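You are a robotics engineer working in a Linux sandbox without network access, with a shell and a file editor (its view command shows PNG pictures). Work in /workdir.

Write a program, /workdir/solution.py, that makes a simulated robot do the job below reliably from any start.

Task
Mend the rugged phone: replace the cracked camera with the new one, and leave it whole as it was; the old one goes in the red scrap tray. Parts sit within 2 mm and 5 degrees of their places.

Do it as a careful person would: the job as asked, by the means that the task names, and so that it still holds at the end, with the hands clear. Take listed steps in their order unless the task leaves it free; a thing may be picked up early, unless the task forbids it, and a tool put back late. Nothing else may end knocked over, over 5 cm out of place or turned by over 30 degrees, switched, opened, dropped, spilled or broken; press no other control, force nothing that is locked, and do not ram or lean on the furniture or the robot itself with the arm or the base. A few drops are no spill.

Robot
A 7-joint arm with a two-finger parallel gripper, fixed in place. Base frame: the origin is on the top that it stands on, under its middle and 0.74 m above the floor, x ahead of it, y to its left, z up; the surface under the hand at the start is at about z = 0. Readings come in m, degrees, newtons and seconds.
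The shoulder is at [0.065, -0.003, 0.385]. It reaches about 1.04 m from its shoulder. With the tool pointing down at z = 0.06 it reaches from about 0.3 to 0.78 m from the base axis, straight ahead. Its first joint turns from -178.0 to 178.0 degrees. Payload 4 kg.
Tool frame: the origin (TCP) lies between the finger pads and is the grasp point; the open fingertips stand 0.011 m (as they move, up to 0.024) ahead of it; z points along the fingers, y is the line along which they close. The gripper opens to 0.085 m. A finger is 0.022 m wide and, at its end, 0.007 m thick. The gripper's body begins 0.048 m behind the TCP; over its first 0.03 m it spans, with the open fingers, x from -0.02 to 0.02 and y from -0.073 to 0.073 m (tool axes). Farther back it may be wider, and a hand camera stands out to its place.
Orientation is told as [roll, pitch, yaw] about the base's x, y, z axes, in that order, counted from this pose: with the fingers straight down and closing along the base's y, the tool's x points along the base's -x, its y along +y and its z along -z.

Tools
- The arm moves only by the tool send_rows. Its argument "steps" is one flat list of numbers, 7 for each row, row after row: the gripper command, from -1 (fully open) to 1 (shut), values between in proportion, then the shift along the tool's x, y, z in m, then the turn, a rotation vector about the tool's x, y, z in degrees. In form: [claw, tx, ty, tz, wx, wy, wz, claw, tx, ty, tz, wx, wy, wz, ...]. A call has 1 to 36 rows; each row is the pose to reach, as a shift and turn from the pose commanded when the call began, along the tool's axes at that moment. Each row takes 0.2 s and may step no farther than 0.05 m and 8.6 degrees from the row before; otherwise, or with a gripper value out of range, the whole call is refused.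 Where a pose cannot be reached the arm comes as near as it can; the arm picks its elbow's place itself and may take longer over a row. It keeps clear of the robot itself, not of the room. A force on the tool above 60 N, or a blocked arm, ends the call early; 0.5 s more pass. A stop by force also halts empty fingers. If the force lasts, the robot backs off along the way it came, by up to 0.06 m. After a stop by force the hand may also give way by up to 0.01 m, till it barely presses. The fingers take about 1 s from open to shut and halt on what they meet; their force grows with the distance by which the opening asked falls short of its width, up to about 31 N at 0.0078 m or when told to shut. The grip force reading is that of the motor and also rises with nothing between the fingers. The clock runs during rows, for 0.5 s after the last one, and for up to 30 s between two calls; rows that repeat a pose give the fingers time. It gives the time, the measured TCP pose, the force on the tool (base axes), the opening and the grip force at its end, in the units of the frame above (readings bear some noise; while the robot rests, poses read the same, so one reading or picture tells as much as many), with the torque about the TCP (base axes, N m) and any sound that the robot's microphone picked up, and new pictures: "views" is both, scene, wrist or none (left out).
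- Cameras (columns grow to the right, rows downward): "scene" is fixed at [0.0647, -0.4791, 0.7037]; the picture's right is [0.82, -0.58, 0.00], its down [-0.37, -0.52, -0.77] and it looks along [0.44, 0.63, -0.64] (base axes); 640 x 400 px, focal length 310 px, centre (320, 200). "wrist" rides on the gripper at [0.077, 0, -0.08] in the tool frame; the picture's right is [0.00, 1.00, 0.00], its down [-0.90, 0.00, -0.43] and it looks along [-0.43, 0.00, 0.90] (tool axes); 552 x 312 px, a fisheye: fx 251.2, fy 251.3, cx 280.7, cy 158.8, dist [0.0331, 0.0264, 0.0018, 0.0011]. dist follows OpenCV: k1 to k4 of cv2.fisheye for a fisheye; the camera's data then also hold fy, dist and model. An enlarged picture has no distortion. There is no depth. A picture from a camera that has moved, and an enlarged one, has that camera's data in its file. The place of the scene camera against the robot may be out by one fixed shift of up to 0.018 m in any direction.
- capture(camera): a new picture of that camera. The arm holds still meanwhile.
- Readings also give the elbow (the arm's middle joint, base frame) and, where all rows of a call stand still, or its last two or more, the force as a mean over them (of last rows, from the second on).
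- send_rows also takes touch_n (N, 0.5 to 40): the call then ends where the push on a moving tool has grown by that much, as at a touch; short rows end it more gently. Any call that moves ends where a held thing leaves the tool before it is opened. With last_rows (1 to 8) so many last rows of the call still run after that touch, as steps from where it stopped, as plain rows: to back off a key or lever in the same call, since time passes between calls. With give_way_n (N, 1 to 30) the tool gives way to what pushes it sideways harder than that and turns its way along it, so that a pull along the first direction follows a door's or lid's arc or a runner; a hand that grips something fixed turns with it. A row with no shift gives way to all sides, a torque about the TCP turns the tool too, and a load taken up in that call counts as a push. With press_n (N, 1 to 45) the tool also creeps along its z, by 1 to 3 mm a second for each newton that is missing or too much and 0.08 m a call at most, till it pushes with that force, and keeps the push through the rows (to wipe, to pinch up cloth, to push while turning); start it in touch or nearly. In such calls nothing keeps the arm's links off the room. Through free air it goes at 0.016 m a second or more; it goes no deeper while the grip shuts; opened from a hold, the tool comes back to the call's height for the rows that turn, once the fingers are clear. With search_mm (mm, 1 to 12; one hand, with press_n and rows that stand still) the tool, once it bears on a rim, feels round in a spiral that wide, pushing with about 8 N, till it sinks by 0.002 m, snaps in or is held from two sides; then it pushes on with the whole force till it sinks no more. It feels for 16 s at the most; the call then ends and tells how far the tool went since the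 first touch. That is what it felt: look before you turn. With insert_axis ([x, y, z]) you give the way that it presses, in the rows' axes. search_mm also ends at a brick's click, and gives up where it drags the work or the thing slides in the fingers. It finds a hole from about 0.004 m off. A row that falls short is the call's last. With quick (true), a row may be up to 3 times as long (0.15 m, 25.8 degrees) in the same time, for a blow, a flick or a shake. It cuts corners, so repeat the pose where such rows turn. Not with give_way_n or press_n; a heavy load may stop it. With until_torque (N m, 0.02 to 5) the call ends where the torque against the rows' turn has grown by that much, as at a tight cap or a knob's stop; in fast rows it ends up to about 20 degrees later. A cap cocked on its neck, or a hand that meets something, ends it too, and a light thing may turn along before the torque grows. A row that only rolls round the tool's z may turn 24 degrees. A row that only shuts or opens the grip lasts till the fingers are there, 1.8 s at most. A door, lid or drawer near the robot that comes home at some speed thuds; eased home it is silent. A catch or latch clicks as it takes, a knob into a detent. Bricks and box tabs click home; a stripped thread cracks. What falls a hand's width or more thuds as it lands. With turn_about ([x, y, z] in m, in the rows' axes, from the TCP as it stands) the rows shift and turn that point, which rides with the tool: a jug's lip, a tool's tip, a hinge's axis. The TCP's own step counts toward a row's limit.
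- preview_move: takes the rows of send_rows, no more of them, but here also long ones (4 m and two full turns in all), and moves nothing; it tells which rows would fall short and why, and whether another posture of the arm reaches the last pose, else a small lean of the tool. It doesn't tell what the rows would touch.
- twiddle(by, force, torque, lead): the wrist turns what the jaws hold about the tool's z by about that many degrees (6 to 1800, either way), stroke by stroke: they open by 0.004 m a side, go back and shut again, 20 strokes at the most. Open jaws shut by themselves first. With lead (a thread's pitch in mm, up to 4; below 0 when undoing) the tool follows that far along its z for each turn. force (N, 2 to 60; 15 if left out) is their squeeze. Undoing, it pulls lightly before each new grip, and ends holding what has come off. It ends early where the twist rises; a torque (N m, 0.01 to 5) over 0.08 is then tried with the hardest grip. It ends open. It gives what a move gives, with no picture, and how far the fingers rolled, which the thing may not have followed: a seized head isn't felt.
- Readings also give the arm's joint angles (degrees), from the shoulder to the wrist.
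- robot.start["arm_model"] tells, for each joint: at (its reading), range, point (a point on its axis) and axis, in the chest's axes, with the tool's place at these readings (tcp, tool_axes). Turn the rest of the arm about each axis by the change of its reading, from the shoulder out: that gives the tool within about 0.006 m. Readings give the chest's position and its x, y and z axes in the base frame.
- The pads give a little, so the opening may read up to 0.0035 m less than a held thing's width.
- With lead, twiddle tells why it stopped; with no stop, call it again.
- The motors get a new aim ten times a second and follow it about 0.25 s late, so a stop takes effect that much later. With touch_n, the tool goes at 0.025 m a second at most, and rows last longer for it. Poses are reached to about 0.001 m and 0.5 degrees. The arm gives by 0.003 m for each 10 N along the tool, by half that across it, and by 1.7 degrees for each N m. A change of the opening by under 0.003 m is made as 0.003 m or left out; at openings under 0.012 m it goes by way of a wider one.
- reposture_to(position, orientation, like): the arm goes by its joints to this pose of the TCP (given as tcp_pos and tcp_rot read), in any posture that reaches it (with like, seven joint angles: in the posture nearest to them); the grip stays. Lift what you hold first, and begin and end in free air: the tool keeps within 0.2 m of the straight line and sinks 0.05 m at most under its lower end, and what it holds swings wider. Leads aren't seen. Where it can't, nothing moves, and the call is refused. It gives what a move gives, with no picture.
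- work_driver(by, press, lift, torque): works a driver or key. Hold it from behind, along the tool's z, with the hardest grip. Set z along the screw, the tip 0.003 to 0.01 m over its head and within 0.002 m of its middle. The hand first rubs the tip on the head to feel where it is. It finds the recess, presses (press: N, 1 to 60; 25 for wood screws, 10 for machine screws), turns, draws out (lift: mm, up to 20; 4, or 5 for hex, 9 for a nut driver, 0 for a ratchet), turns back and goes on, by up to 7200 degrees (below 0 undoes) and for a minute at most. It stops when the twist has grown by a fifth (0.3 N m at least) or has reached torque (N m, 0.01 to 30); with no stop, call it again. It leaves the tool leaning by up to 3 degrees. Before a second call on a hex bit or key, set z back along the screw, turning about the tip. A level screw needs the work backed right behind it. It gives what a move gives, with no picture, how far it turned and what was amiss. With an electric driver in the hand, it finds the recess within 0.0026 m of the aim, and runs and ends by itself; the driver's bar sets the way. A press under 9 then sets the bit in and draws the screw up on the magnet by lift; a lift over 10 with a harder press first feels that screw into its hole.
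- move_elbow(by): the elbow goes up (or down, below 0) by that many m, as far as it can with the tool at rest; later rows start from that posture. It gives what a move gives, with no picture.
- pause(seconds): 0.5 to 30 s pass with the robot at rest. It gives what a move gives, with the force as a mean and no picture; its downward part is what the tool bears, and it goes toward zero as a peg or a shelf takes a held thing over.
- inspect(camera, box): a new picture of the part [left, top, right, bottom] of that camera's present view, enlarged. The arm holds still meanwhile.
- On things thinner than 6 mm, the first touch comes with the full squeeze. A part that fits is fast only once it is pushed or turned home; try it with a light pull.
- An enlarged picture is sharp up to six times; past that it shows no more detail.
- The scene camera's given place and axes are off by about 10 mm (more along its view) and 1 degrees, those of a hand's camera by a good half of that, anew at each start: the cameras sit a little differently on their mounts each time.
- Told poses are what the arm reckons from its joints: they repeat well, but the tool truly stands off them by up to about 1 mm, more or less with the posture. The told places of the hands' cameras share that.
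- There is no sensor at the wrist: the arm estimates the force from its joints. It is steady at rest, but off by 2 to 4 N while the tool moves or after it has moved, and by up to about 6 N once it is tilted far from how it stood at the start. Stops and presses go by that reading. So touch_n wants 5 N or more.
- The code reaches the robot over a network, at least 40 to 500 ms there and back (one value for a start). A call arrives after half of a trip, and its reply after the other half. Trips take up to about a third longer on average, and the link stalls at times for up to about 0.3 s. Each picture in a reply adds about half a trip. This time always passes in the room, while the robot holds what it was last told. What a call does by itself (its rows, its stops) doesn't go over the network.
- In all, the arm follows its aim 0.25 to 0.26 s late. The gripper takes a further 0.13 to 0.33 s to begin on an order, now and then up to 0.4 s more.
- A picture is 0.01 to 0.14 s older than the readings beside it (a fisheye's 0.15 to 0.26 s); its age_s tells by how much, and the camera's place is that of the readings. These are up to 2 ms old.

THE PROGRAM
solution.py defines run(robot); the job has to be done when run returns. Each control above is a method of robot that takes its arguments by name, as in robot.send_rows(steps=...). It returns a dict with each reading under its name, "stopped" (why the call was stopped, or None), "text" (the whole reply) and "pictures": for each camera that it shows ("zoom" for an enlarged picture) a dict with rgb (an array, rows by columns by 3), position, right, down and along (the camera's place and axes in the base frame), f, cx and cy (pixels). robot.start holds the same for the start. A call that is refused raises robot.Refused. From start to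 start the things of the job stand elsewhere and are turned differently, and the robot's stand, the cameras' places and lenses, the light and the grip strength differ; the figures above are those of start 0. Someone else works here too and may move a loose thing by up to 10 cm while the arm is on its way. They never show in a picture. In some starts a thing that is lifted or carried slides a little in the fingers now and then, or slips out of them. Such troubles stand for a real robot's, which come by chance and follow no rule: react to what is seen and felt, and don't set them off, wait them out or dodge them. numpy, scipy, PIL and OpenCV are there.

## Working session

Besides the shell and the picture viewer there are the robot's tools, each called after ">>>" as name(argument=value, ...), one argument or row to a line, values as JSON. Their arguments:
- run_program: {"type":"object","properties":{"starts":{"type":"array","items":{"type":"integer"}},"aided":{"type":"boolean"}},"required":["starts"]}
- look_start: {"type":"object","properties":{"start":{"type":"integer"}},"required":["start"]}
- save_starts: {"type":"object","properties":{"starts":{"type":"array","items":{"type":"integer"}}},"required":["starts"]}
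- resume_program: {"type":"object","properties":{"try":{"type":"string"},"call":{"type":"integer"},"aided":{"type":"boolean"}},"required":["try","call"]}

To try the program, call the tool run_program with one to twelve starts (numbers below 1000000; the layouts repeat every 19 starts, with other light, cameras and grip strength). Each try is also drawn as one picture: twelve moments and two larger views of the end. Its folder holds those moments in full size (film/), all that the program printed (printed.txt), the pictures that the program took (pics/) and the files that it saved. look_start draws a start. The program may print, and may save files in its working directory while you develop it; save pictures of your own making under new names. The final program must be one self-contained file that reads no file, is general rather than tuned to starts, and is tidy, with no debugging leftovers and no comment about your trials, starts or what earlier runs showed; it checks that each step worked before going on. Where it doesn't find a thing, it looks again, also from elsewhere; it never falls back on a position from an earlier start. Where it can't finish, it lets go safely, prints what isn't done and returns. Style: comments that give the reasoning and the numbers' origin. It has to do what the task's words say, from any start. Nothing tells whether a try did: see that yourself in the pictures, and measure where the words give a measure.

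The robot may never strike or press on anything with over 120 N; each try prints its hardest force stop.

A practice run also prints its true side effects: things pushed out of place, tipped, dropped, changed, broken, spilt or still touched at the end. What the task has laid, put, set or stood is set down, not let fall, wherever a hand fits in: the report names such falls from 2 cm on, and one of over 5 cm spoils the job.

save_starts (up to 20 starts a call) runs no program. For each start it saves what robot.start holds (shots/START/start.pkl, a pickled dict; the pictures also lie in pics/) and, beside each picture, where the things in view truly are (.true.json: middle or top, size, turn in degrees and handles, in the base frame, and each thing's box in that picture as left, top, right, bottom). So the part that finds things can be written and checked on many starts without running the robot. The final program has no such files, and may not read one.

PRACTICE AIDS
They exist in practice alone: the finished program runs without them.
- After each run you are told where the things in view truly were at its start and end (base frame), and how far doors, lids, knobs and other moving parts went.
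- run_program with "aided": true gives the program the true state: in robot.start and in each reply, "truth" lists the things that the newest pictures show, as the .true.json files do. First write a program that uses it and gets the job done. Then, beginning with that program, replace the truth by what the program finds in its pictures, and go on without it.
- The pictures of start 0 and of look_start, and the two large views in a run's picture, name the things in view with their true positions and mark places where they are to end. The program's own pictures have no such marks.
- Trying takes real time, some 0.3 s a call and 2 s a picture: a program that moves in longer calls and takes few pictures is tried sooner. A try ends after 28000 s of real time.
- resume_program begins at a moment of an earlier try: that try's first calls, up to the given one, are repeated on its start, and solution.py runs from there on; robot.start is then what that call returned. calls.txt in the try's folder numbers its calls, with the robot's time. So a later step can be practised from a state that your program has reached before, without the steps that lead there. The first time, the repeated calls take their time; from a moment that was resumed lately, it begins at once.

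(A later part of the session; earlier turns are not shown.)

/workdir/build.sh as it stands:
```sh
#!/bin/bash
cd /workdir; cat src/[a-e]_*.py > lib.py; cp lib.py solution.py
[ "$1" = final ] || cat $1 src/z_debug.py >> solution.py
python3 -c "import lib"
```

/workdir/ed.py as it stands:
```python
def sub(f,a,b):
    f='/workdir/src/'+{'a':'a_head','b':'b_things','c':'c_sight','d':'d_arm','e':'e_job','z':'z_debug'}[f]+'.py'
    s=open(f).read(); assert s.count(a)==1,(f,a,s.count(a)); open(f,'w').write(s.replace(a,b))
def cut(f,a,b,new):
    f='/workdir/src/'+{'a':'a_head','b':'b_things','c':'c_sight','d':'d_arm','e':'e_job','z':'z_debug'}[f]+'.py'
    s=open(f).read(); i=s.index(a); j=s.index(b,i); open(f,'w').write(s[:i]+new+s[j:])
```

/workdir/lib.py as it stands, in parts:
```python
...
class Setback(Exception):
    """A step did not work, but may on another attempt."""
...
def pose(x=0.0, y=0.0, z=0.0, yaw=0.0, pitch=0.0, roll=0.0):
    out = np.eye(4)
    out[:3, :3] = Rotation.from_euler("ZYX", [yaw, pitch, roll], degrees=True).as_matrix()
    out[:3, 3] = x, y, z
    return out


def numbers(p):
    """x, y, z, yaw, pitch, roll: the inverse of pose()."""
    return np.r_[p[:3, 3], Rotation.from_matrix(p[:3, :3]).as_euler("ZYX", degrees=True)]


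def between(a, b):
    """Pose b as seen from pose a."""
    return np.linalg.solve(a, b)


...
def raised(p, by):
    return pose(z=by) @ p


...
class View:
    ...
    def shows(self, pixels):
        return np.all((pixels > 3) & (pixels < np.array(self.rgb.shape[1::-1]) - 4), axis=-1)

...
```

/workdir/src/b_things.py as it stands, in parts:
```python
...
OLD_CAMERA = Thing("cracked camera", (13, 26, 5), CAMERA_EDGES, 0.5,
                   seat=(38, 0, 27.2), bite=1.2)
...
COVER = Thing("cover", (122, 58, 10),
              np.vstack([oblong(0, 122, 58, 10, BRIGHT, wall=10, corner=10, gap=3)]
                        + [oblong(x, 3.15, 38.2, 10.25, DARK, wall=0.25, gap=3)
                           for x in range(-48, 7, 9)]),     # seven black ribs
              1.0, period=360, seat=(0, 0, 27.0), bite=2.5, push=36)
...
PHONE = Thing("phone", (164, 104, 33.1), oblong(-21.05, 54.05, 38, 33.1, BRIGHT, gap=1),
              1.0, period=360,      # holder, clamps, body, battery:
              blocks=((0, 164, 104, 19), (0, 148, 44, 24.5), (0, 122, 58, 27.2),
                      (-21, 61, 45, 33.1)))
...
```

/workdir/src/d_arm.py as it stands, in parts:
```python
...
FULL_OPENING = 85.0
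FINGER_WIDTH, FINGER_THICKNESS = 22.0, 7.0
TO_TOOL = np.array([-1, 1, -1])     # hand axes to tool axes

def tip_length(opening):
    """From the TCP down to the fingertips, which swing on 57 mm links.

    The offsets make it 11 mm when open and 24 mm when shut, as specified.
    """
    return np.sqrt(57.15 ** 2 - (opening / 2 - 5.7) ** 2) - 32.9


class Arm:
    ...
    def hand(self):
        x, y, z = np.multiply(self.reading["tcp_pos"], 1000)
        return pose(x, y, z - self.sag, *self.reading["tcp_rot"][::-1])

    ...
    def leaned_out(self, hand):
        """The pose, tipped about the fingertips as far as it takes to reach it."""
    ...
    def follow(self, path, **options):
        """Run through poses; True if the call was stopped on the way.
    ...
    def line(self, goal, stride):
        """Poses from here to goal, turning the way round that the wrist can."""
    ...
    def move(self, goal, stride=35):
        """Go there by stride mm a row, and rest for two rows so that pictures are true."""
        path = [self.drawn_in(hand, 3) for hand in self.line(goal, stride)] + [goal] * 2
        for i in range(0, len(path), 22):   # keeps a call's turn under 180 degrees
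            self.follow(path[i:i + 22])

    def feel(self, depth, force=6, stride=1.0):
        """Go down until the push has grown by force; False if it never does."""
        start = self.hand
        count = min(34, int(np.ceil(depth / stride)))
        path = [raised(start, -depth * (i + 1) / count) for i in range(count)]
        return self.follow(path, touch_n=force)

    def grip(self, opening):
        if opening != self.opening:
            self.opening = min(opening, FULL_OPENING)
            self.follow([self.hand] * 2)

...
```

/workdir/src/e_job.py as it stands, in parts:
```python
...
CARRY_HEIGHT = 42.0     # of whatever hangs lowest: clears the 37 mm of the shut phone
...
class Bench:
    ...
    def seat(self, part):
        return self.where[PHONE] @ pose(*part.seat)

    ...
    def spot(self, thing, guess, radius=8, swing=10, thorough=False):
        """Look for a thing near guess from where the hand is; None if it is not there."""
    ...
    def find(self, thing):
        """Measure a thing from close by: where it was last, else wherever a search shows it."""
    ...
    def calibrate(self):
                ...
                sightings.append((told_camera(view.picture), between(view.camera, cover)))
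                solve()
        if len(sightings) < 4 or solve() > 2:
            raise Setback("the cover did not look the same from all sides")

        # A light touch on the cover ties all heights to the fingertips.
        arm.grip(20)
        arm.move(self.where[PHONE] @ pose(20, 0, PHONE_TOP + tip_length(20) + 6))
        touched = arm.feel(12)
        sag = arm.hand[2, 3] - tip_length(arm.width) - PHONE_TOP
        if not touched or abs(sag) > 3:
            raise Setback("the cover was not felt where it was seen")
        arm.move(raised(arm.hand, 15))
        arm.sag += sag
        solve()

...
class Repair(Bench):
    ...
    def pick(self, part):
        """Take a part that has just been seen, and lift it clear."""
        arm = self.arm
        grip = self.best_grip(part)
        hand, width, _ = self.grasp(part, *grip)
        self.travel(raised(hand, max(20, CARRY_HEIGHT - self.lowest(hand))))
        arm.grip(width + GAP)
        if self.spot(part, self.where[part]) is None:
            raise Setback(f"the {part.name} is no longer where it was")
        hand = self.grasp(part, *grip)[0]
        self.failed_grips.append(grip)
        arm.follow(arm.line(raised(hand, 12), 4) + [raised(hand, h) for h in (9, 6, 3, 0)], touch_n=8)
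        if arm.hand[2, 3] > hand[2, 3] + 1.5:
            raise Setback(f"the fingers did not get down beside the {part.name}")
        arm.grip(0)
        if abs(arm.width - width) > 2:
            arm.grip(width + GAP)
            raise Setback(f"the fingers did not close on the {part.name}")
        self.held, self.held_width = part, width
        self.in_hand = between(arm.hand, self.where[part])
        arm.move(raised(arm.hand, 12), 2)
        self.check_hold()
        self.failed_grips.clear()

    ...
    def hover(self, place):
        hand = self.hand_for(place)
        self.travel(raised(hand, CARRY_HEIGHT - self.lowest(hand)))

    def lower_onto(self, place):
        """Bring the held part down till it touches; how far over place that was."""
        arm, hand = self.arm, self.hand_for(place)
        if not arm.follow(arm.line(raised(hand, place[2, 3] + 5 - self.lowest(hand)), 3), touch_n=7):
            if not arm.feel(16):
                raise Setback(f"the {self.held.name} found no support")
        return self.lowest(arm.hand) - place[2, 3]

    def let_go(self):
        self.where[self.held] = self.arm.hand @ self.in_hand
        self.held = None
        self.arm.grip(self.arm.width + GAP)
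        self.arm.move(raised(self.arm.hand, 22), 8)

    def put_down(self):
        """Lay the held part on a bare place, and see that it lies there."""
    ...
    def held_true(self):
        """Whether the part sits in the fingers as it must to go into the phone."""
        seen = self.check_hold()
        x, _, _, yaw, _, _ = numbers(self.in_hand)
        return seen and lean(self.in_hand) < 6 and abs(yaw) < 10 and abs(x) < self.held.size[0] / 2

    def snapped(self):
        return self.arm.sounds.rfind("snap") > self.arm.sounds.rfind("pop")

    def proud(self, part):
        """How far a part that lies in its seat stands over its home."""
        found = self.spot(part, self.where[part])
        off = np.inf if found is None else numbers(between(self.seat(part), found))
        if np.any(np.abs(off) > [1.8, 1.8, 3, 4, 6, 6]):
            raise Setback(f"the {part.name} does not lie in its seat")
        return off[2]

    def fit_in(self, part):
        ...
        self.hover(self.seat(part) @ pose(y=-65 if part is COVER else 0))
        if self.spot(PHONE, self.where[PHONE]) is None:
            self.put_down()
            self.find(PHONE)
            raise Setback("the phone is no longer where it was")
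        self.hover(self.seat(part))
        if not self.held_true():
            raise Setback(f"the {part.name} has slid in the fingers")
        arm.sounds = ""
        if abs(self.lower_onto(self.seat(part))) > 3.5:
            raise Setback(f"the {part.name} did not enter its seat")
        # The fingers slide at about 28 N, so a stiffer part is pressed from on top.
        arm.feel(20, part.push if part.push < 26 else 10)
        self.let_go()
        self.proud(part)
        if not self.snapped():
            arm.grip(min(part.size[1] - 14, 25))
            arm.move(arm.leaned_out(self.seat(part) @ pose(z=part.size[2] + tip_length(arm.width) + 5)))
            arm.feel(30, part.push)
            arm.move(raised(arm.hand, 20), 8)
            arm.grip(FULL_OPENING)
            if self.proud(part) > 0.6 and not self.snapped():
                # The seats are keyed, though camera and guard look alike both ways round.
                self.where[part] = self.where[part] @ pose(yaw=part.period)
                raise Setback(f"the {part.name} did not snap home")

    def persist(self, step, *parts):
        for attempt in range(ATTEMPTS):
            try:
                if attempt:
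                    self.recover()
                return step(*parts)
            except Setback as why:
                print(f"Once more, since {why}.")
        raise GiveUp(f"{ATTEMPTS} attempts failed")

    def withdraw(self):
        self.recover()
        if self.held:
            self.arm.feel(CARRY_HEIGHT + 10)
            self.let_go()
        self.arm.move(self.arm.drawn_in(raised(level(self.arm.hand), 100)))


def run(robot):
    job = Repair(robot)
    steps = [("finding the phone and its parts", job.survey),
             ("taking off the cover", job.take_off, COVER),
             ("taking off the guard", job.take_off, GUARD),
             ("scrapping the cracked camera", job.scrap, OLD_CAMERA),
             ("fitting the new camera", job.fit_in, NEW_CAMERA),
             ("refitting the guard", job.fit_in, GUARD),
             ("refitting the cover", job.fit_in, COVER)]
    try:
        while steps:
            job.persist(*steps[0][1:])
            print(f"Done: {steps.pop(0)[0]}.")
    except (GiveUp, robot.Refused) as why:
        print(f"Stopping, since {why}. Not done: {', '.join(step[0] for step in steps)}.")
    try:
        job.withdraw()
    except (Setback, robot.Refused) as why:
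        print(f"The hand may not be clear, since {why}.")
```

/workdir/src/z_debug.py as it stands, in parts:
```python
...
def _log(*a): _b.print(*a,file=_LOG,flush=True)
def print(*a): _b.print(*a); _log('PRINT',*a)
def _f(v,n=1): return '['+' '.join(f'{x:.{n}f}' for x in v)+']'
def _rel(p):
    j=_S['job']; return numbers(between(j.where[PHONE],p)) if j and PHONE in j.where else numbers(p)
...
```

```bash
cd /workdir && grep -n -B26 -A70 "slipped" runs/019_start21/log.txt | cut -c1-190
```

```text
237-164    see cover [0.93, 0.71, 0.68] [-188.86 0.92 -0.85 -0.26 0.17 0.15]  r8 0.1s
238-165 send 13 {'touch_n': 8} t 277.2 [-189.0 1.1 20.9 -0.3 -0.1 0.0] F [0.7, 0.6, 1.0] w 65.9 j4,7 71.7 81.1   
239-166 send 2  t 278.7 [-188.9 1.2 21.0 -0.3 -0.1 0.0] F [0.8, 0.7, 1.1] w 58.1 j4,7 71.7 81.1   
240-167 send 9  t 281.2 [-189.3 1.5 32.5 -0.3 -0.1 0.1] F [1.4, -0.1, -0.9] w 58.1 j4,7 71.9 81.2   
241-168    see cover [0.9, 0.69, 0.69] [-189.25 2.22 10.58 0.02 0.17 0.23] hand [0.04 0.73 -21.93 0.34 0.27 0.13] r10 0.1s
242-169    see cover [0.93, 0.67, 0.66] [-189.33 2.13 10.48 0.01 0.17 0.22] hand [-0.04 0.64 -22.03 0.33 0.27 0.12] r10 0.1s
243-170 send 6  t 284.1 [-188.6 1.7 64.1 -0.2 0.2 -0.2] F [0.4, 0.5, -1.8] w 58.1 j4,7 71.7 82.4   
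244-171 send 13  t 287.4 [-0.1 -65.3 63.7 -0.2 -0.4 -0.1] F [1.1, -0.3, -0.6] w 58.1 j4,7 67.1 101.8   
245-172    see phone [0.9, 0.12, 0.13] [-0.53 0.63 -0.34 0.04 0.14 0.16]  r8 0.1s
246-173 send 6  t 289.8 [0.1 -1.2 64.2 -0.3 -0.4 -0.1] F [0.4, 0.3, -2.2] w 58.1 j4,7 49.4 104.9   
247-174    see cover [0.9, 0.67, 0.69] [0.04 -0.37 42.74 0.09 -0.12 -0.01] hand [-0.23 0.84 -21.50 0.36 0.28 0.10] r10 0.1s
248-== lower_onto
249-175 send 4 {'touch_n': 7} t 291.8 [-0.2 -0.3 54.0 -0.3 -0.4 -0.2] F [0.7, 0.0, -0.8] w 58.1 j4,7 49.0 104.9   
250-176 send 16 {'touch_n': 6} t 294.4 [0.4 -0.5 49.5 -0.3 -0.1 0.0] F [1.1, 0.2, -0.1] w 58.1 j4,7 48.9 105.1 stopped in row 9: the force on the tool changed   
251-   -> lower_onto 0.81
252-177 send 20 {'touch_n': 10} t 296.8 [0.6 -0.4 49.5 -0.3 -0.1 0.0] F [0.8, 0.2, 0.1] w 58.1 j4,7 48.8 105.2 stopped in row 8: the force on the tool changed   
253-== let_go
254-178 send 2  t 298.3 [-0.4 0.4 49.7 -0.3 -0.1 0.0] F [1.4, 0.6, -1.1] w 66.3 j4,7 48.8 105.1   
255-179 send 5  t 300.0 [-0.4 -0.3 71.4 -0.3 -0.1 0.0] F [0.8, 0.9, -0.3] w 66.3 j4,7 49.2 105.2   
256-== proud cover
257-180    see cover [0.92, 0.71, 0.72] [0.28 0.49 27.96 -0.04 0.16 0.11]  r8 0.1s
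258-   -> proud 0.96
259-181 send 2  t 302.4 [-0.4 -0.3 71.2 -0.3 -0.1 0.0] F [0.8, 0.9, -0.3] w 25.0 j4,7 49.2 105.2   
260-182 send 3  t 303.7 [-0.0 -0.1 65.8 -0.3 -0.1 0.0] F [1.5, 0.3, 0.3] w 25.0 j4,7 49.1 105.2   
261-183 send 30 {'touch_n': 36} t 310.4 [1.3 3.8 60.3 -0.3 -0.3 0.1] F [-8.0, -4.5, 32.4] w 27.3 j4,7 47.7 105.5  HEARD snap 
262-184 send 5  t 312.9 [1.1 1.3 61.0 -0.4 0.0 0.1] F [1.3, -0.3, 0.7] w 23.8 j4,7 48.5 105.5 stopped in row 5: the held thing left the tool;   
263:PRINT Once more, since the part slipped out of the fingers.
264-== recover
265-185 send 3  t 314.3 [1.0 1.4 65.9 -0.4 0.0 0.1] F [2.5, -0.2, -0.6] w 23.8 j4,7 48.5 105.5   
266-== fit_in cover
267-== find cover
268-186 send 2  t 316.4 [1.1 1.4 66.0 -0.4 0.0 0.1] F [2.5, -0.1, -0.6] w 85.0 j4,7 48.5 105.5   
269-187 send 4  t 317.9 [18.1 0.2 129.3 0.1 0.1 0.0] F [1.8, 0.1, -0.8] w 85.0 j4,7 44.2 109.2   
270-188    see cover [0.85, 0.77, 0.67] [0.64 0.70 27.03 -0.03 -0.01 0.06]  r25 0.8s
271-== pick cover
272-== best_grip cover
273-   -> best_grip [0 0 0]
274-189 send 4  t 320.7 [0.7 0.6 68.9 -0.4 -0.1 0.2] F [1.7, -0.3, 1.1] w 85.0 j4,7 49.0 105.6   
275-190 send 2  t 322.2 [0.7 0.5 68.8 -0.4 -0.1 0.2] F [1.7, -0.3, 1.3] w 66.3 j4,7 49.0 105.6   
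276-191    see cover [0.91, 0.69, 0.69] [0.88 0.58 26.91 -0.04 0.16 0.14]  r8 0.1s
277-192 send 7 {'touch_n': 8} t 324.8 [1.0 1.4 48.9 0.1 -0.1 0.2] F [0.8, -1.0, -0.2] w 66.3 j4,7 48.6 106.0   
278-193 send 2  t 326.8 [0.5 -0.1 48.8 0.1 0.0 -0.3] F [-1.5, -1.6, 0.4] w 58.1 j4,7 48.1 106.2   
279-194 send 9  t 329.3 [1.4 1.3 61.7 0.1 0.0 -0.2] F [1.2, -0.1, -0.6] w 58.1 j4,7 48.0 106.3  HEARD pop 
280-195    see cover [0.92, 0.71, 0.7] [1.53 1.68 39.47 -0.03 0.14 0.25] hand [0.09 0.45 -22.27 -0.16 0.14 0.45] r10 0.1s
281-196    see cover [0.92, 0.65, 0.66] [1.47 1.47 39.14 -0.03 0.16 0.22] hand [0.03 0.24 -22.61 -0.17 0.16 0.42] r10 0.1s
282-197 send 3  t 331.5 [1.4 0.8 63.9 0.1 0.0 -0.2] F [0.8, 0.0, -0.3] w 58.1 j4,7 48.0 106.3   
283-198 send 6  t 333.4 [-0.7 -64.8 64.5 0.1 0.0 -0.2] F [1.1, 0.2, 0.1] w 58.1 j4,7 66.6 103.3   
284-199    see phone [0.88, 0.11, 0.54] [0.57 0.75 -0.15 0.02 0.15 0.18]  r8 0.1s
285-200 send 6  t 335.8 [0.2 -0.2 64.3 0.0 -0.4 -0.4] F [0.6, -0.2, -1.5] w 58.1 j4,7 48.3 106.0   
286-201    see cover [0.92, 0.69, 0.7] [0.77 0.25 42.44 -0.13 -0.25 0.02] hand [0.39 0.65 -21.86 -0.15 0.15 0.42] r10 0.1s
287-== lower_onto
288-202 send 4 {'touch_n': 7} t 337.9 [-0.7 -0.6 53.8 0.5 -0.1 -0.8] F [0.9, 0.0, 0.2] w 58.1 j4,7 47.7 106.6   
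289-203 send 16 {'touch_n': 6} t 340.4 [0.1 -0.1 50.2 0.5 -0.1 -0.7] F [0.0, -0.5, 0.7] w 58.1 j4,7 47.4 106.7 stopped in row 9: the force on the tool changed   
290-   -> lower_onto 1.13
291-204 send 20 {'touch_n': 10} t 342.9 [0.1 -0.1 50.2 0.5 -0.1 -0.5] F [-0.2, -0.5, 1.1] w 58.1 j4,7 47.7 106.7 stopped in row 9: the force on the tool changed   
292-== let_go
293-205 send 2  t 344.4 [0.1 -0.1 50.1 0.5 -0.1 -0.5] F [0.5, -0.1, -0.1] w 66.3 j4,7 47.7 106.7   
294-206 send 5  t 346.1 [-0.6 0.4 71.7 0.5 -0.1 -0.5] F [0.1, 0.9, -0.8] w 66.3 j4,7 47.9 106.8   
295-== proud cover
296-207    see cover [0.95, 0.7, 0.69] [0.42 0.18 28.03 0.44 0.15 0.14]  r8 0.1s
297-   -> proud 1.03
298-208 send 2  t 348.3 [-0.6 0.3 71.3 0.5 -0.1 -0.5] F [0.1, 1.0, -0.9] w 25.4 j4,7 47.9 106.8   
299-209 send 3  t 349.6 [0.2 -0.1 66.4 -0.2 -0.1 0.0] F [0.7, 0.5, 0.0] w 25.4 j4,7 48.7 106.1   
300-210 send 30 {'touch_n': 36} t 357.0 [1.0 4.4 60.2 -0.2 -0.4 0.3] F [-6.7, -2.2, 30.3] w 26.5 j4,7 47.9 106.1  HEARD snap 
301-211 send 5  t 358.7 [1.1 2.0 61.0 -0.2 -0.2 0.4] F [3.0, 0.2, 3.9] w 24.6 j4,7 48.6 106.1   
302-212 send 2  t 361.2 [0.8 1.9 61.0 -0.3 -0.2 0.3] F [1.0, -1.2, -1.7] w 85.0 j4,7 48.7 106.1   
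303-== proud cover
304-213    see cover [0.92, 0.68, 0.7] [0.54 0.59 26.96 0.21 0.13 0.15]  r8 0.1s
305-   -> proud -0.04
306-PRINT Done: refitting the cover.
307-== withdraw
308-== recover
309-214 send 4  t 363.2 [0.8 -0.4 61.6 -0.3 0.1 0.0] F [0.8, -0.9, -1.7] w 85.0 j4,7 48.3 106.4   
310-215 send 5  t 364.9 [0.3 0.0 162.0 -0.2 0.1 0.0] F [0.8, 0.0, -0.2] w 85.0 j4,7 46.2 107.8   
```

View /workdir/runs/019_start21/film.png

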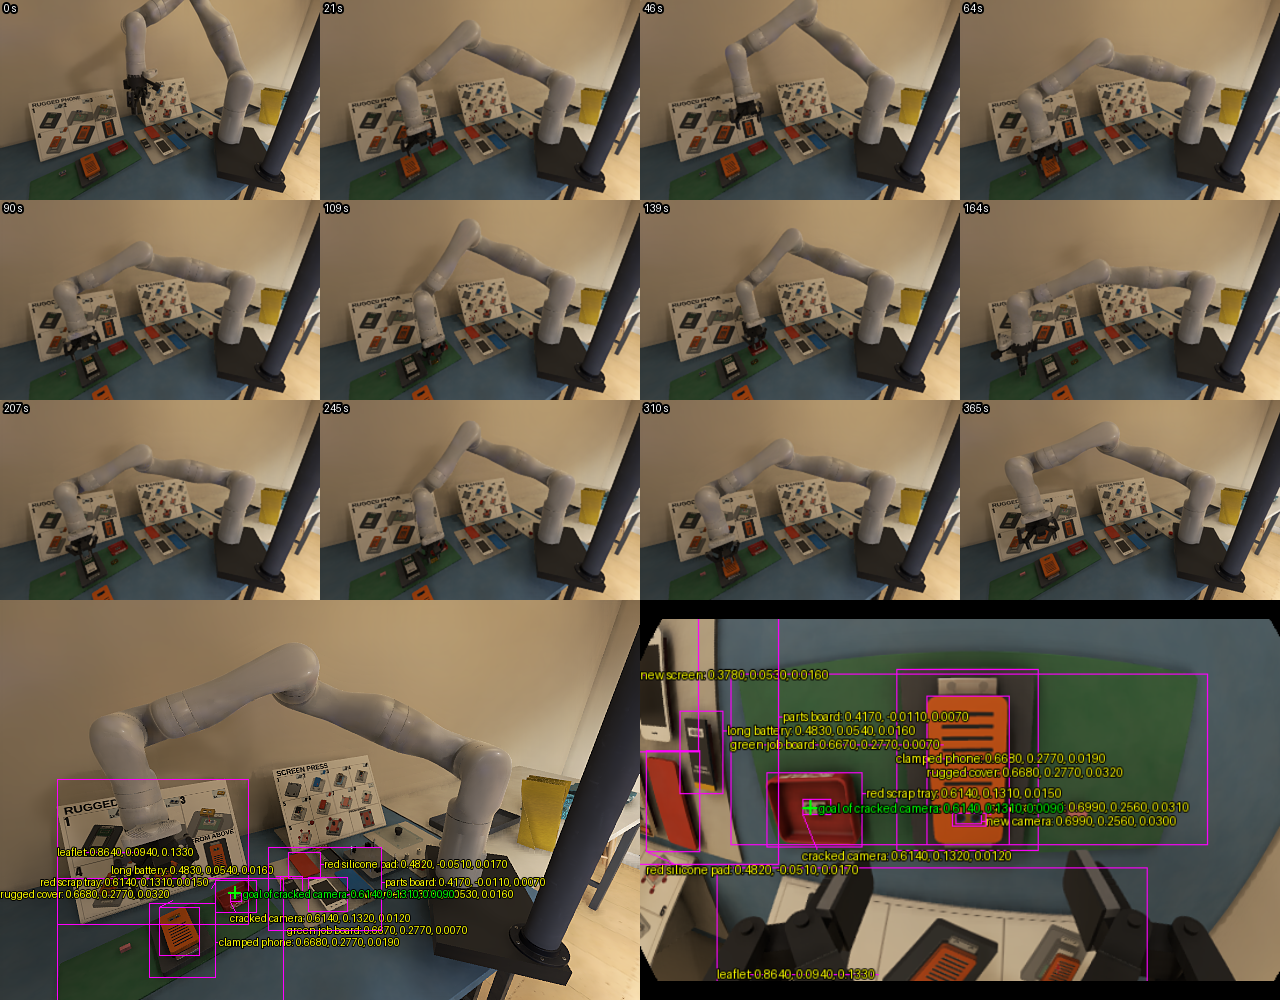

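```bash
cd /workdir && grep -h -A1 "touch_n': 36" runs/01[89]_*/log.txt | cut -c1-170 | grep -v '^--' | head -60; python3 - <<'E'
import re,glob,numpy as np
for f in sorted(glob.glob('runs/01[89]_*/log.txt')):
    out=[]
    for l in open(f):
        m=re.search(r'see ([a-z ]+) \[.*hand \[([^\]]*)\]',l)
        if m:
            v=np.array(m.group(2).split(),float)
            z0=-22.2 if m.group(1)=='cover' else -24.8
            if abs(v[0])>1.3 or abs(v[2]-z0)>1.2 or abs(v[3:]).max()>2: out.append((l.split()[0],m.group(1),v.tolist()))
    if out: print(f,*out,sep='\n   ')
E
```

```text
167 send 30 {'touch_n': 36} t 292.8 [0.0 0.3 60.9 0.0 0.1 -0.1] F [-0.5, -0.5, 4.4] w 24.8 j4,7 72.8 110.2 stopped in row 28: the force on the tool changed HEARD snap 
168 send 5  t 294.6 [0.1 0.2 79.2 0.0 0.1 0.0] F [-0.4, 1.3, 0.4] w 24.8 j4,7 73.0 110.0   
167 send 30 {'touch_n': 36} t 246.7 [-0.3 1.2 60.3 -0.1 -0.1 -0.4] F [-2.0, -0.9, 5.6] w 25.1 j4,7 66.7 93.0 stopped in row 29: the force on the tool changed HEARD snap 
168 send 5  t 248.2 [-0.3 0.5 79.2 -0.1 -0.2 -0.2] F [1.5, -0.4, -0.3] w 25.1 j4,7 67.1 93.2   
178 send 30 {'touch_n': 36} t 267.5 [0.2 0.6 60.4 0.0 0.1 -0.1] F [-1.8, 2.5, 4.5] w 25.3 j4,7 99.5 105.2 stopped in row 25: the force on the tool changed HEARD snap 
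179 send 5  t 269.1 [0.8 0.2 79.4 0.0 0.1 -0.1] F [-1.3, 2.0, -0.6] w 25.3 j4,7 99.7 105.3   
161 send 30 {'touch_n': 36} t 242.1 [-0.7 0.4 61.0 0.0 0.1 -0.4] F [-2.2, 0.6, 2.0] w 23.9 j4,7 73.5 119.4 stopped in row 27: the force on the tool changed HEARD snap 
162 send 5  t 243.6 [-0.3 -0.1 79.7 0.0 0.0 -0.3] F [-1.5, 0.2, -2.9] w 23.9 j4,7 73.8 119.2   
167 send 30 {'touch_n': 36} t 294.8 [0.2 1.3 60.6 0.3 -0.1 -0.3] F [-1.4, -0.3, 3.4] w 25.2 j4,7 68.6 85.5 stopped in row 28: the force on the tool changed HEARD snap 
168 send 5  t 296.7 [-0.4 0.5 79.7 0.3 -0.2 0.2] F [0.5, 0.5, 0.2] w 25.2 j4,7 69.7 85.5   
162 send 30 {'touch_n': 36} t 251.1 [0.5 0.7 60.5 0.0 -0.2 -0.2] F [-1.7, 0.6, 4.4] w 24.1 j4,7 80.4 86.1 stopped in row 26: the force on the tool changed HEARD snap 
163 send 5  t 252.7 [-0.1 -0.2 79.4 0.0 -0.2 -0.2] F [-0.4, 0.6, 1.3] w 24.1 j4,7 80.7 86.6   
167 send 30 {'touch_n': 36} t 266.6 [0.1 1.9 61.1 0.1 -0.1 -0.4] F [-1.3, -1.4, 2.1] w 24.0 j4,7 76.1 104.0 stopped in row 29: the force on the tool changed HEARD snap 
168 send 5  t 268.2 [0.6 0.2 79.7 0.1 -0.1 -0.2] F [-0.7, -1.6, -1.1] w 24.0 j4,7 76.6 104.5   
171 send 30 {'touch_n': 36} t 249.0 [-0.3 1.4 60.4 -0.1 -0.2 -0.5] F [-0.8, -1.0, 3.5] w 23.9 j4,7 68.9 107.8 stopped in row 28: the force on the tool changed HEARD snap 
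172 send 5  t 250.6 [-0.3 0.1 79.6 -0.1 0.1 -0.1] F [-0.6, 0.7, 0.6] w 23.9 j4,7 69.5 108.2   
167 send 30 {'touch_n': 36} t 258.4 [-0.7 0.6 60.7 -0.1 0.0 0.0] F [-1.4, 1.1, 3.7] w 22.8 j4,7 72.2 80.6 stopped in row 28: the force on the tool changed HEARD snap 
168 send 5  t 260.1 [-0.4 0.3 79.7 -0.1 0.0 0.1] F [-0.4, 0.1, -0.9] w 25.2 j4,7 72.4 81.0   
162 send 30 {'touch_n': 36} t 267.5 [-0.8 0.9 60.8 0.5 0.0 -0.4] F [-4.4, 0.4, 3.7] w 24.8 j4,7 67.9 112.1 stopped in row 28: the force on the tool changed HEARD snap 
163 send 5  t 269.2 [-0.5 0.1 79.5 0.2 0.1 -0.0] F [-3.5, 0.2, -0.3] w 24.8 j4,7 68.7 111.9   
183 send 30 {'touch_n': 36} t 310.4 [1.3 3.8 60.3 -0.3 -0.3 0.1] F [-8.0, -4.5, 32.4] w 27.3 j4,7 47.7 105.5  HEARD snap 
184 send 5  t 312.9 [1.1 1.3 61.0 -0.4 0.0 0.1] F [1.3, -0.3, 0.7] w 23.8 j4,7 48.5 105.5 stopped in row 5: the held thing left the tool;   
210 send 30 {'touch_n': 36} t 357.0 [1.0 4.4 60.2 -0.2 -0.4 0.3] F [-6.7, -2.2, 30.3] w 26.5 j4,7 47.9 106.1  HEARD snap 
211 send 5  t 358.7 [1.1 2.0 61.0 -0.2 -0.2 0.4] F [3.0, 0.2, 3.9] w 24.6 j4,7 48.6 106.1   
167 send 30 {'touch_n': 36} t 252.5 [-0.1 0.4 60.9 0.2 -0.1 -0.3] F [-0.2, -2.1, 4.2] w 24.3 j4,7 72.3 82.8 stopped in row 27: the force on the tool changed HEARD snap 
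168 send 5  t 254.1 [-0.3 0.1 79.7 0.2 -0.1 -0.1] F [-0.5, 0.0, 0.8] w 24.3 j4,7 72.7 83.1   
168 send 30 {'touch_n': 36} t 255.8 [0.1 1.0 60.6 0.3 0.0 -0.2] F [-0.8, 1.9, 4.9] w 25.1 j4,7 86.6 105.3 stopped in row 26: the force on the tool changed HEARD snap 
169 send 5  t 257.3 [-0.0 0.3 79.9 0.3 -0.1 -0.1] F [0.3, -0.5, -0.9] w 25.1 j4,7 86.9 105.7   
162 send 30 {'touch_n': 36} t 264.1 [-0.8 1.0 60.8 0.2 -0.1 -0.5] F [0.1, 0.5, 5.6] w 24.1 j4,7 77.1 88.9 stopped in row 28: the force on the tool changed HEARD snap 
163 send 5  t 265.8 [-0.3 -0.0 79.1 0.2 -0.3 -0.0] F [-0.4, 0.8, 1.2] w 24.1 j4,7 78.1 88.9   
167 send 30 {'touch_n': 36} t 285.2 [0.1 0.6 61.2 0.1 -0.1 -0.2] F [-2.2, 1.7, 3.5] w 24.9 j4,7 78.1 106.5 stopped in row 27: the force on the tool changed HEARD snap 
168 send 5  t 287.0 [-0.2 -0.2 80.0 0.1 -0.1 -0.1] F [-2.5, 1.1, 1.3] w 24.9 j4,7 78.4 106.5   
163 send 30 {'touch_n': 36} t 253.7 [0.0 1.6 61.0 -0.3 0.1 -0.1] F [-0.3, 1.2, 4.8] w 24.4 j4,7 87.1 127.4 stopped in row 27: the force on the tool changed HEARD snap 
164 send 5  t 255.4 [-0.0 0.5 79.6 -0.2 0.1 -0.2] F [2.2, -0.3, -0.7] w 24.4 j4,7 87.2 127.2   
164 send 30 {'touch_n': 36} t 278.5 [0.0 1.0 61.1 -0.0 -0.2 0.0] F [-2.8, 0.1, 2.2] w 24.4 j4,7 89.5 71.6 stopped in row 26: the force on the tool changed HEARD snap 
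165 send 5  t 280.2 [-0.1 0.0 80.3 -0.0 -0.1 0.3] F [-1.3, 0.6, -0.9] w 24.4 j4,7 90.1 72.2   
183 send 30 {'touch_n': 36} t 289.3 [1.4 5.5 60.3 -0.1 -0.3 0.4] F [-6.5, -3.1, 30.2] w 24.0 j4,7 37.3 109.7  HEARD snap 
184 send 5  t 290.9 [1.5 3.0 61.0 -0.2 -0.3 0.4] F [1.2, 0.5, 4.8] w 22.7 j4,7 38.5 109.5   
178 send 30 {'touch_n': 36} t 300.1 [-0.3 1.0 60.4 0.3 0.0 -0.4] F [-0.8, -0.7, 3.2] w 24.4 j4,7 86.4 90.3 stopped in row 27: the force on the tool changed HEARD snap 
179 send 5  t 301.9 [-0.6 -0.3 79.1 0.3 -0.1 -0.4] F [0.6, -0.4, -0.3] w 24.8 j4,7 86.6 91.0   
183 send 30 {'touch_n': 36} t 340.6 [0.2 1.0 60.5 -0.0 -0.1 -0.5] F [-2.7, -0.6, 5.2] w 24.8 j4,7 50.5 94.4 stopped in row 30: the force on the tool changed HEARD snap 
184 send 5  t 342.4 [0.7 -0.4 79.3 -0.0 0.0 0.0] F [-1.5, 0.3, 0.7] w 24.4 j4,7 51.9 94.5   
runs/018_start0/log.txt
   ('158', 'cover', [-1.28, 0.62, -27.13, 0.03, -0.1, 0.06])
runs/018_start1/log.txt
   ('44', 'cover', [0.77, 0.74, -23.48, -0.09, 0.28, 2.07])
   ('103', 'new camera', [5.14, 0.56, -24.82, -0.06, -0.12, -0.11])
   ('104', 'new camera', [5.12, 0.56, -24.79, 0.06, -0.05, 0.03])
   ('109', 'new camera', [5.14, 0.67, -24.76, 0.03, 0.13, 0.04])
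runs/018_start14/log.txt
   ('40', 'cover', [-0.26, -1.44, -23.42, -0.03, -0.06, -0.3])
   ('130', 'camera guard', [-0.19, -1.39, -24.68, -0.05, -2.31, -0.11])
runs/018_start16/log.txt
   ('103', 'new camera', [0.06, 0.95, -26.14, 0.22, 0.04, 0.29])
   ('104', 'new camera', [0.03, 0.77, -26.45, 0.08, -0.09, 0.03])
runs/019_start19/log.txt
   ('81', 'cracked camera', [-5.59, 0.55, -24.93, -0.04, -0.17, 0.16])
   ('84', 'cracked camera', [-5.37, 0.71, -24.66, -0.1, 0.11, 0.18])
runs/019_start21/log.txt
   ('81', 'cracked camera', [-0.02, 0.46, -26.41, 0.07, -7.62, 0.17])
   ('84', 'cracked camera', [0.16, 0.74, -26.29, 0.05, -7.53, 0.11])
   ('103', 'new camera', [0.45, 0.62, -26.0, 90.5, -0.61, -13.91])
   ('104', 'new camera', [0.33, 0.63, -25.79, 90.43, -0.34, -13.73])
   ('107', 'new camera', [0.25, 0.49, -25.34, 90.52, -0.48, -13.03])
runs/019_start22/log.txt
   ('158', 'cover', [0.31, -1.3, -24.7, -0.04, 0.37, -0.04])
runs/019_start23/log.txt
   ('82', 'cracked camera', [0.49, 0.44, -27.16, 0.07, -13.49, 0.44])
   ('85', 'cracked camera', [0.55, 0.87, -27.47, 0.05, -13.41, 0.35])
   ('137', 'camera guard', [0.22, 0.43, -23.28, -0.64, 0.13, -0.09])
runs/019_start27/log.txt
   ('83', 'cracked camera', [-0.31, -0.8, -26.43, -0.14, -7.54, -0.14])
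   ('86', 'cracked camera', [-0.28, -0.31, -26.07, -0.08, -7.01, -0.08])
runs/019_start28/log.txt
   ('103', 'new camera', [0.33, -0.64, -24.78, 90.59, 0.34, -19.66])
   ('104', 'new camera', [0.66, -0.82, -25.21, 90.39, 0.74, -19.79])
   ('107', 'new camera', [0.39, -0.82, -25.19, 90.51, 0.49, -19.57])
   ('174', 'cover', [-0.15, 0.47, -25.49, 0.33, 0.25, -0.02])
runs/019_start29/log.txt
   ('136', 'camera guard', [-0.14, -0.65, -26.04, -0.76, -0.12, -1.01])
runs/019_start30/log.txt
   ('103', 'new camera', [1.14, 0.81, -25.77, 89.94, 0.21, -14.77])
   ('104', 'new camera', [1.32, 0.84, -26.01, 90.07, -0.34, -14.86])
   ('107', 'new camera', [0.54, 0.57, -25.04, 89.93, 0.04, -14.1])
```

```bash
cd /workdir && python3 - <<'E'
from ed import *
cut('d','    def feel(self','    def grip(self','''    def feel(self, gap, force=6):
        """Go down by gap and on until the push has grown by force; False if it never does."""
        start, depth = self.hand, gap + GIVE * force
        count = min(34, int(np.ceil(depth)))
        path = [raised(start, -depth * (i + 1) / count) for i in range(count)]
        if self.follow(path, touch_n=force):
            return True
        # Take back the part of the way that only bent the arm.
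        self.follow(self.line(raised(self.hand, self.hand[2, 3] - path[-1][2, 3]), 8))
        return False

''')
sub('d','TO_TOOL = np','GIVE = 1.1     # mm a newton by which the hand may stay behind its aim, arm stretched out\nTO_TOOL = np')
sub('e','touched = arm.feel(12)','touched = arm.feel(6)')
sub('e','if not arm.feel(16):','if not arm.feel(11):')
sub('e','arm.feel(20, part.push if','arm.feel(1, part.push if')
sub('e','arm.feel(30, part.push)','arm.feel(5, part.push)')
sub('e','self.arm.feel(CARRY_HEIGHT + 10)','self.arm.feel(CARRY_HEIGHT + 3)')
sub('e','''        arm.sounds = ""
        if abs(self.lower_onto''','''        if abs(self.lower_onto''')
sub('e','''        arm.move(raised(arm.hand, 12), 2)
''','''        arm.sounds = ""
        arm.move(raised(arm.hand, 12), 2)
''')
cut('e','    def proud(self','    def persist(','''    def in_seat(self, part):
        off = numbers(between(self.seat(part), self.where[part]))
        return np.all(np.abs(off) < [1.8, 1.8, 3, 4, 6, 6])

    def proud(self, part):
        """How far a part that lies in its seat stands over its home."""
        if self.spot(part, self.where[part]) is None or not self.in_seat(part):
            raise Setback(f"the {part.name} does not lie in its seat")
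        return self.where[part][2, 3] - part.seat[2]

    def fit_in(self, part):
        arm = self.arm
        if not self.held:
            self.find(part)
            if self.in_seat(part) and self.snapped():
                return
            self.pick(part)
        if not self.held_true():
            self.put_down()
            self.pick(part)
        # The cover waits beside the phone at first, so that the label shows.
        self.hover(self.seat(part) @ pose(y=-65 if part is COVER else 0))
        if self.spot(PHONE, self.where[PHONE]) is None:
            self.put_down()
            self.find(PHONE)
            raise Setback("the phone is no longer where it was")
        self.hover(self.seat(part))
        if not self.held_true():
            raise Setback(f"the {part.name} has slid in the fingers")
        if abs(self.lower_onto(self.seat(part))) > 3.5:
            raise Setback(f"the {part.name} did not enter its seat")
        # The fingers slide at about 28 N, so a stiffer part is pressed from on top.
        arm.feel(1, part.push if part.push < 26 else 10)
        self.let_go()
        self.proud(part)
        if not self.snapped():
            arm.grip(min(part.size[1] - 14, 25))
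            arm.move(arm.leaned_out(self.seat(part) @ pose(z=part.size[2] + tip_length(arm.width) + 5)))
            arm.feel(5, part.push)
            arm.move(raised(arm.hand, 20), 8)
            arm.grip(FULL_OPENING)
            if self.proud(part) > 0.6 and not self.snapped():
                # The seats are keyed, though camera and guard look alike both ways round.
                self.where[part] = self.where[part] @ pose(yaw=part.period)
                raise Setback(f"the {part.name} did not snap home")

''')
sub('e','''("refitting the cover", job.fit_in, COVER)]''','''("refitting the cover", job.fit_in, COVER),
             ("seeing that the cracked camera is still in the tray", job.scrap, OLD_CAMERA)]''')
sub('z','''def print(*a): _b.print(*a); _log('PRINT',*a)''','''def print(*a):
    _log('PRINT',*a)
    if not str(a[0]).startswith('Done') or 'still in' in a[0]: _b.print(*a)''')
E
./build.sh; grep -h "touch_n': 2[24]" runs/01[89]_*/log.txt | cut -c1-170 | awk '{print $4,$5,$(NF-10),$(NF-9),$(NF-8),$(NF-7),$(NF-1),$NF}' | sort | uniq -c
```

```text
      1 {'touch_n': 22} 100.0 stopped in row tool changed
      1 {'touch_n': 22} 109.6 stopped in row tool changed
      1 {'touch_n': 22} 109.9 stopped in row tool changed
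      1 {'touch_n': 22} 111.8 stopped in row tool changed
      1 {'touch_n': 22} 112.3 stopped in row tool changed
      1 {'touch_n': 22} 112.5 stopped in row tool changed
      1 {'touch_n': 22} 113.7 stopped in row tool changed
      1 {'touch_n': 22} 114.1 stopped in row tool changed
      1 {'touch_n': 22} 116.3 stopped in row tool changed
      1 {'touch_n': 22} 84.5 stopped in row tool changed
      1 {'touch_n': 22} 86.9 stopped in row tool changed
      1 {'touch_n': 22} 89.4 stopped in row tool changed
      1 {'touch_n': 22} 96.1 stopped in row tool changed
      1 {'touch_n': 22} 97.1 stopped in row tool changed
      3 {'touch_n': 22} in row 14: the HEARD snap
      3 {'touch_n': 22} in row 15: the HEARD snap
      3 {'touch_n': 22} in row 17: the HEARD snap
      2 {'touch_n': 22} in row 18: the HEARD snap
      2 {'touch_n': 22} in row 19: the HEARD snap
      3 {'touch_n': 22} in row 20: the HEARD snap
      3 {'touch_n': 22} in row 21: the HEARD snap
      1 {'touch_n': 22} in row 23: the HEARD snap
      2 {'touch_n': 24} in row 15: the HEARD snap
      5 {'touch_n': 24} in row 16: the HEARD snap
      5 {'touch_n': 24} in row 17: the HEARD snap
      4 {'touch_n': 24} in row 18: the HEARD snap
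      3 {'touch_n': 24} in row 19: the HEARD snap
      1 {'touch_n': 24} in row 20: the HEARD snap
```

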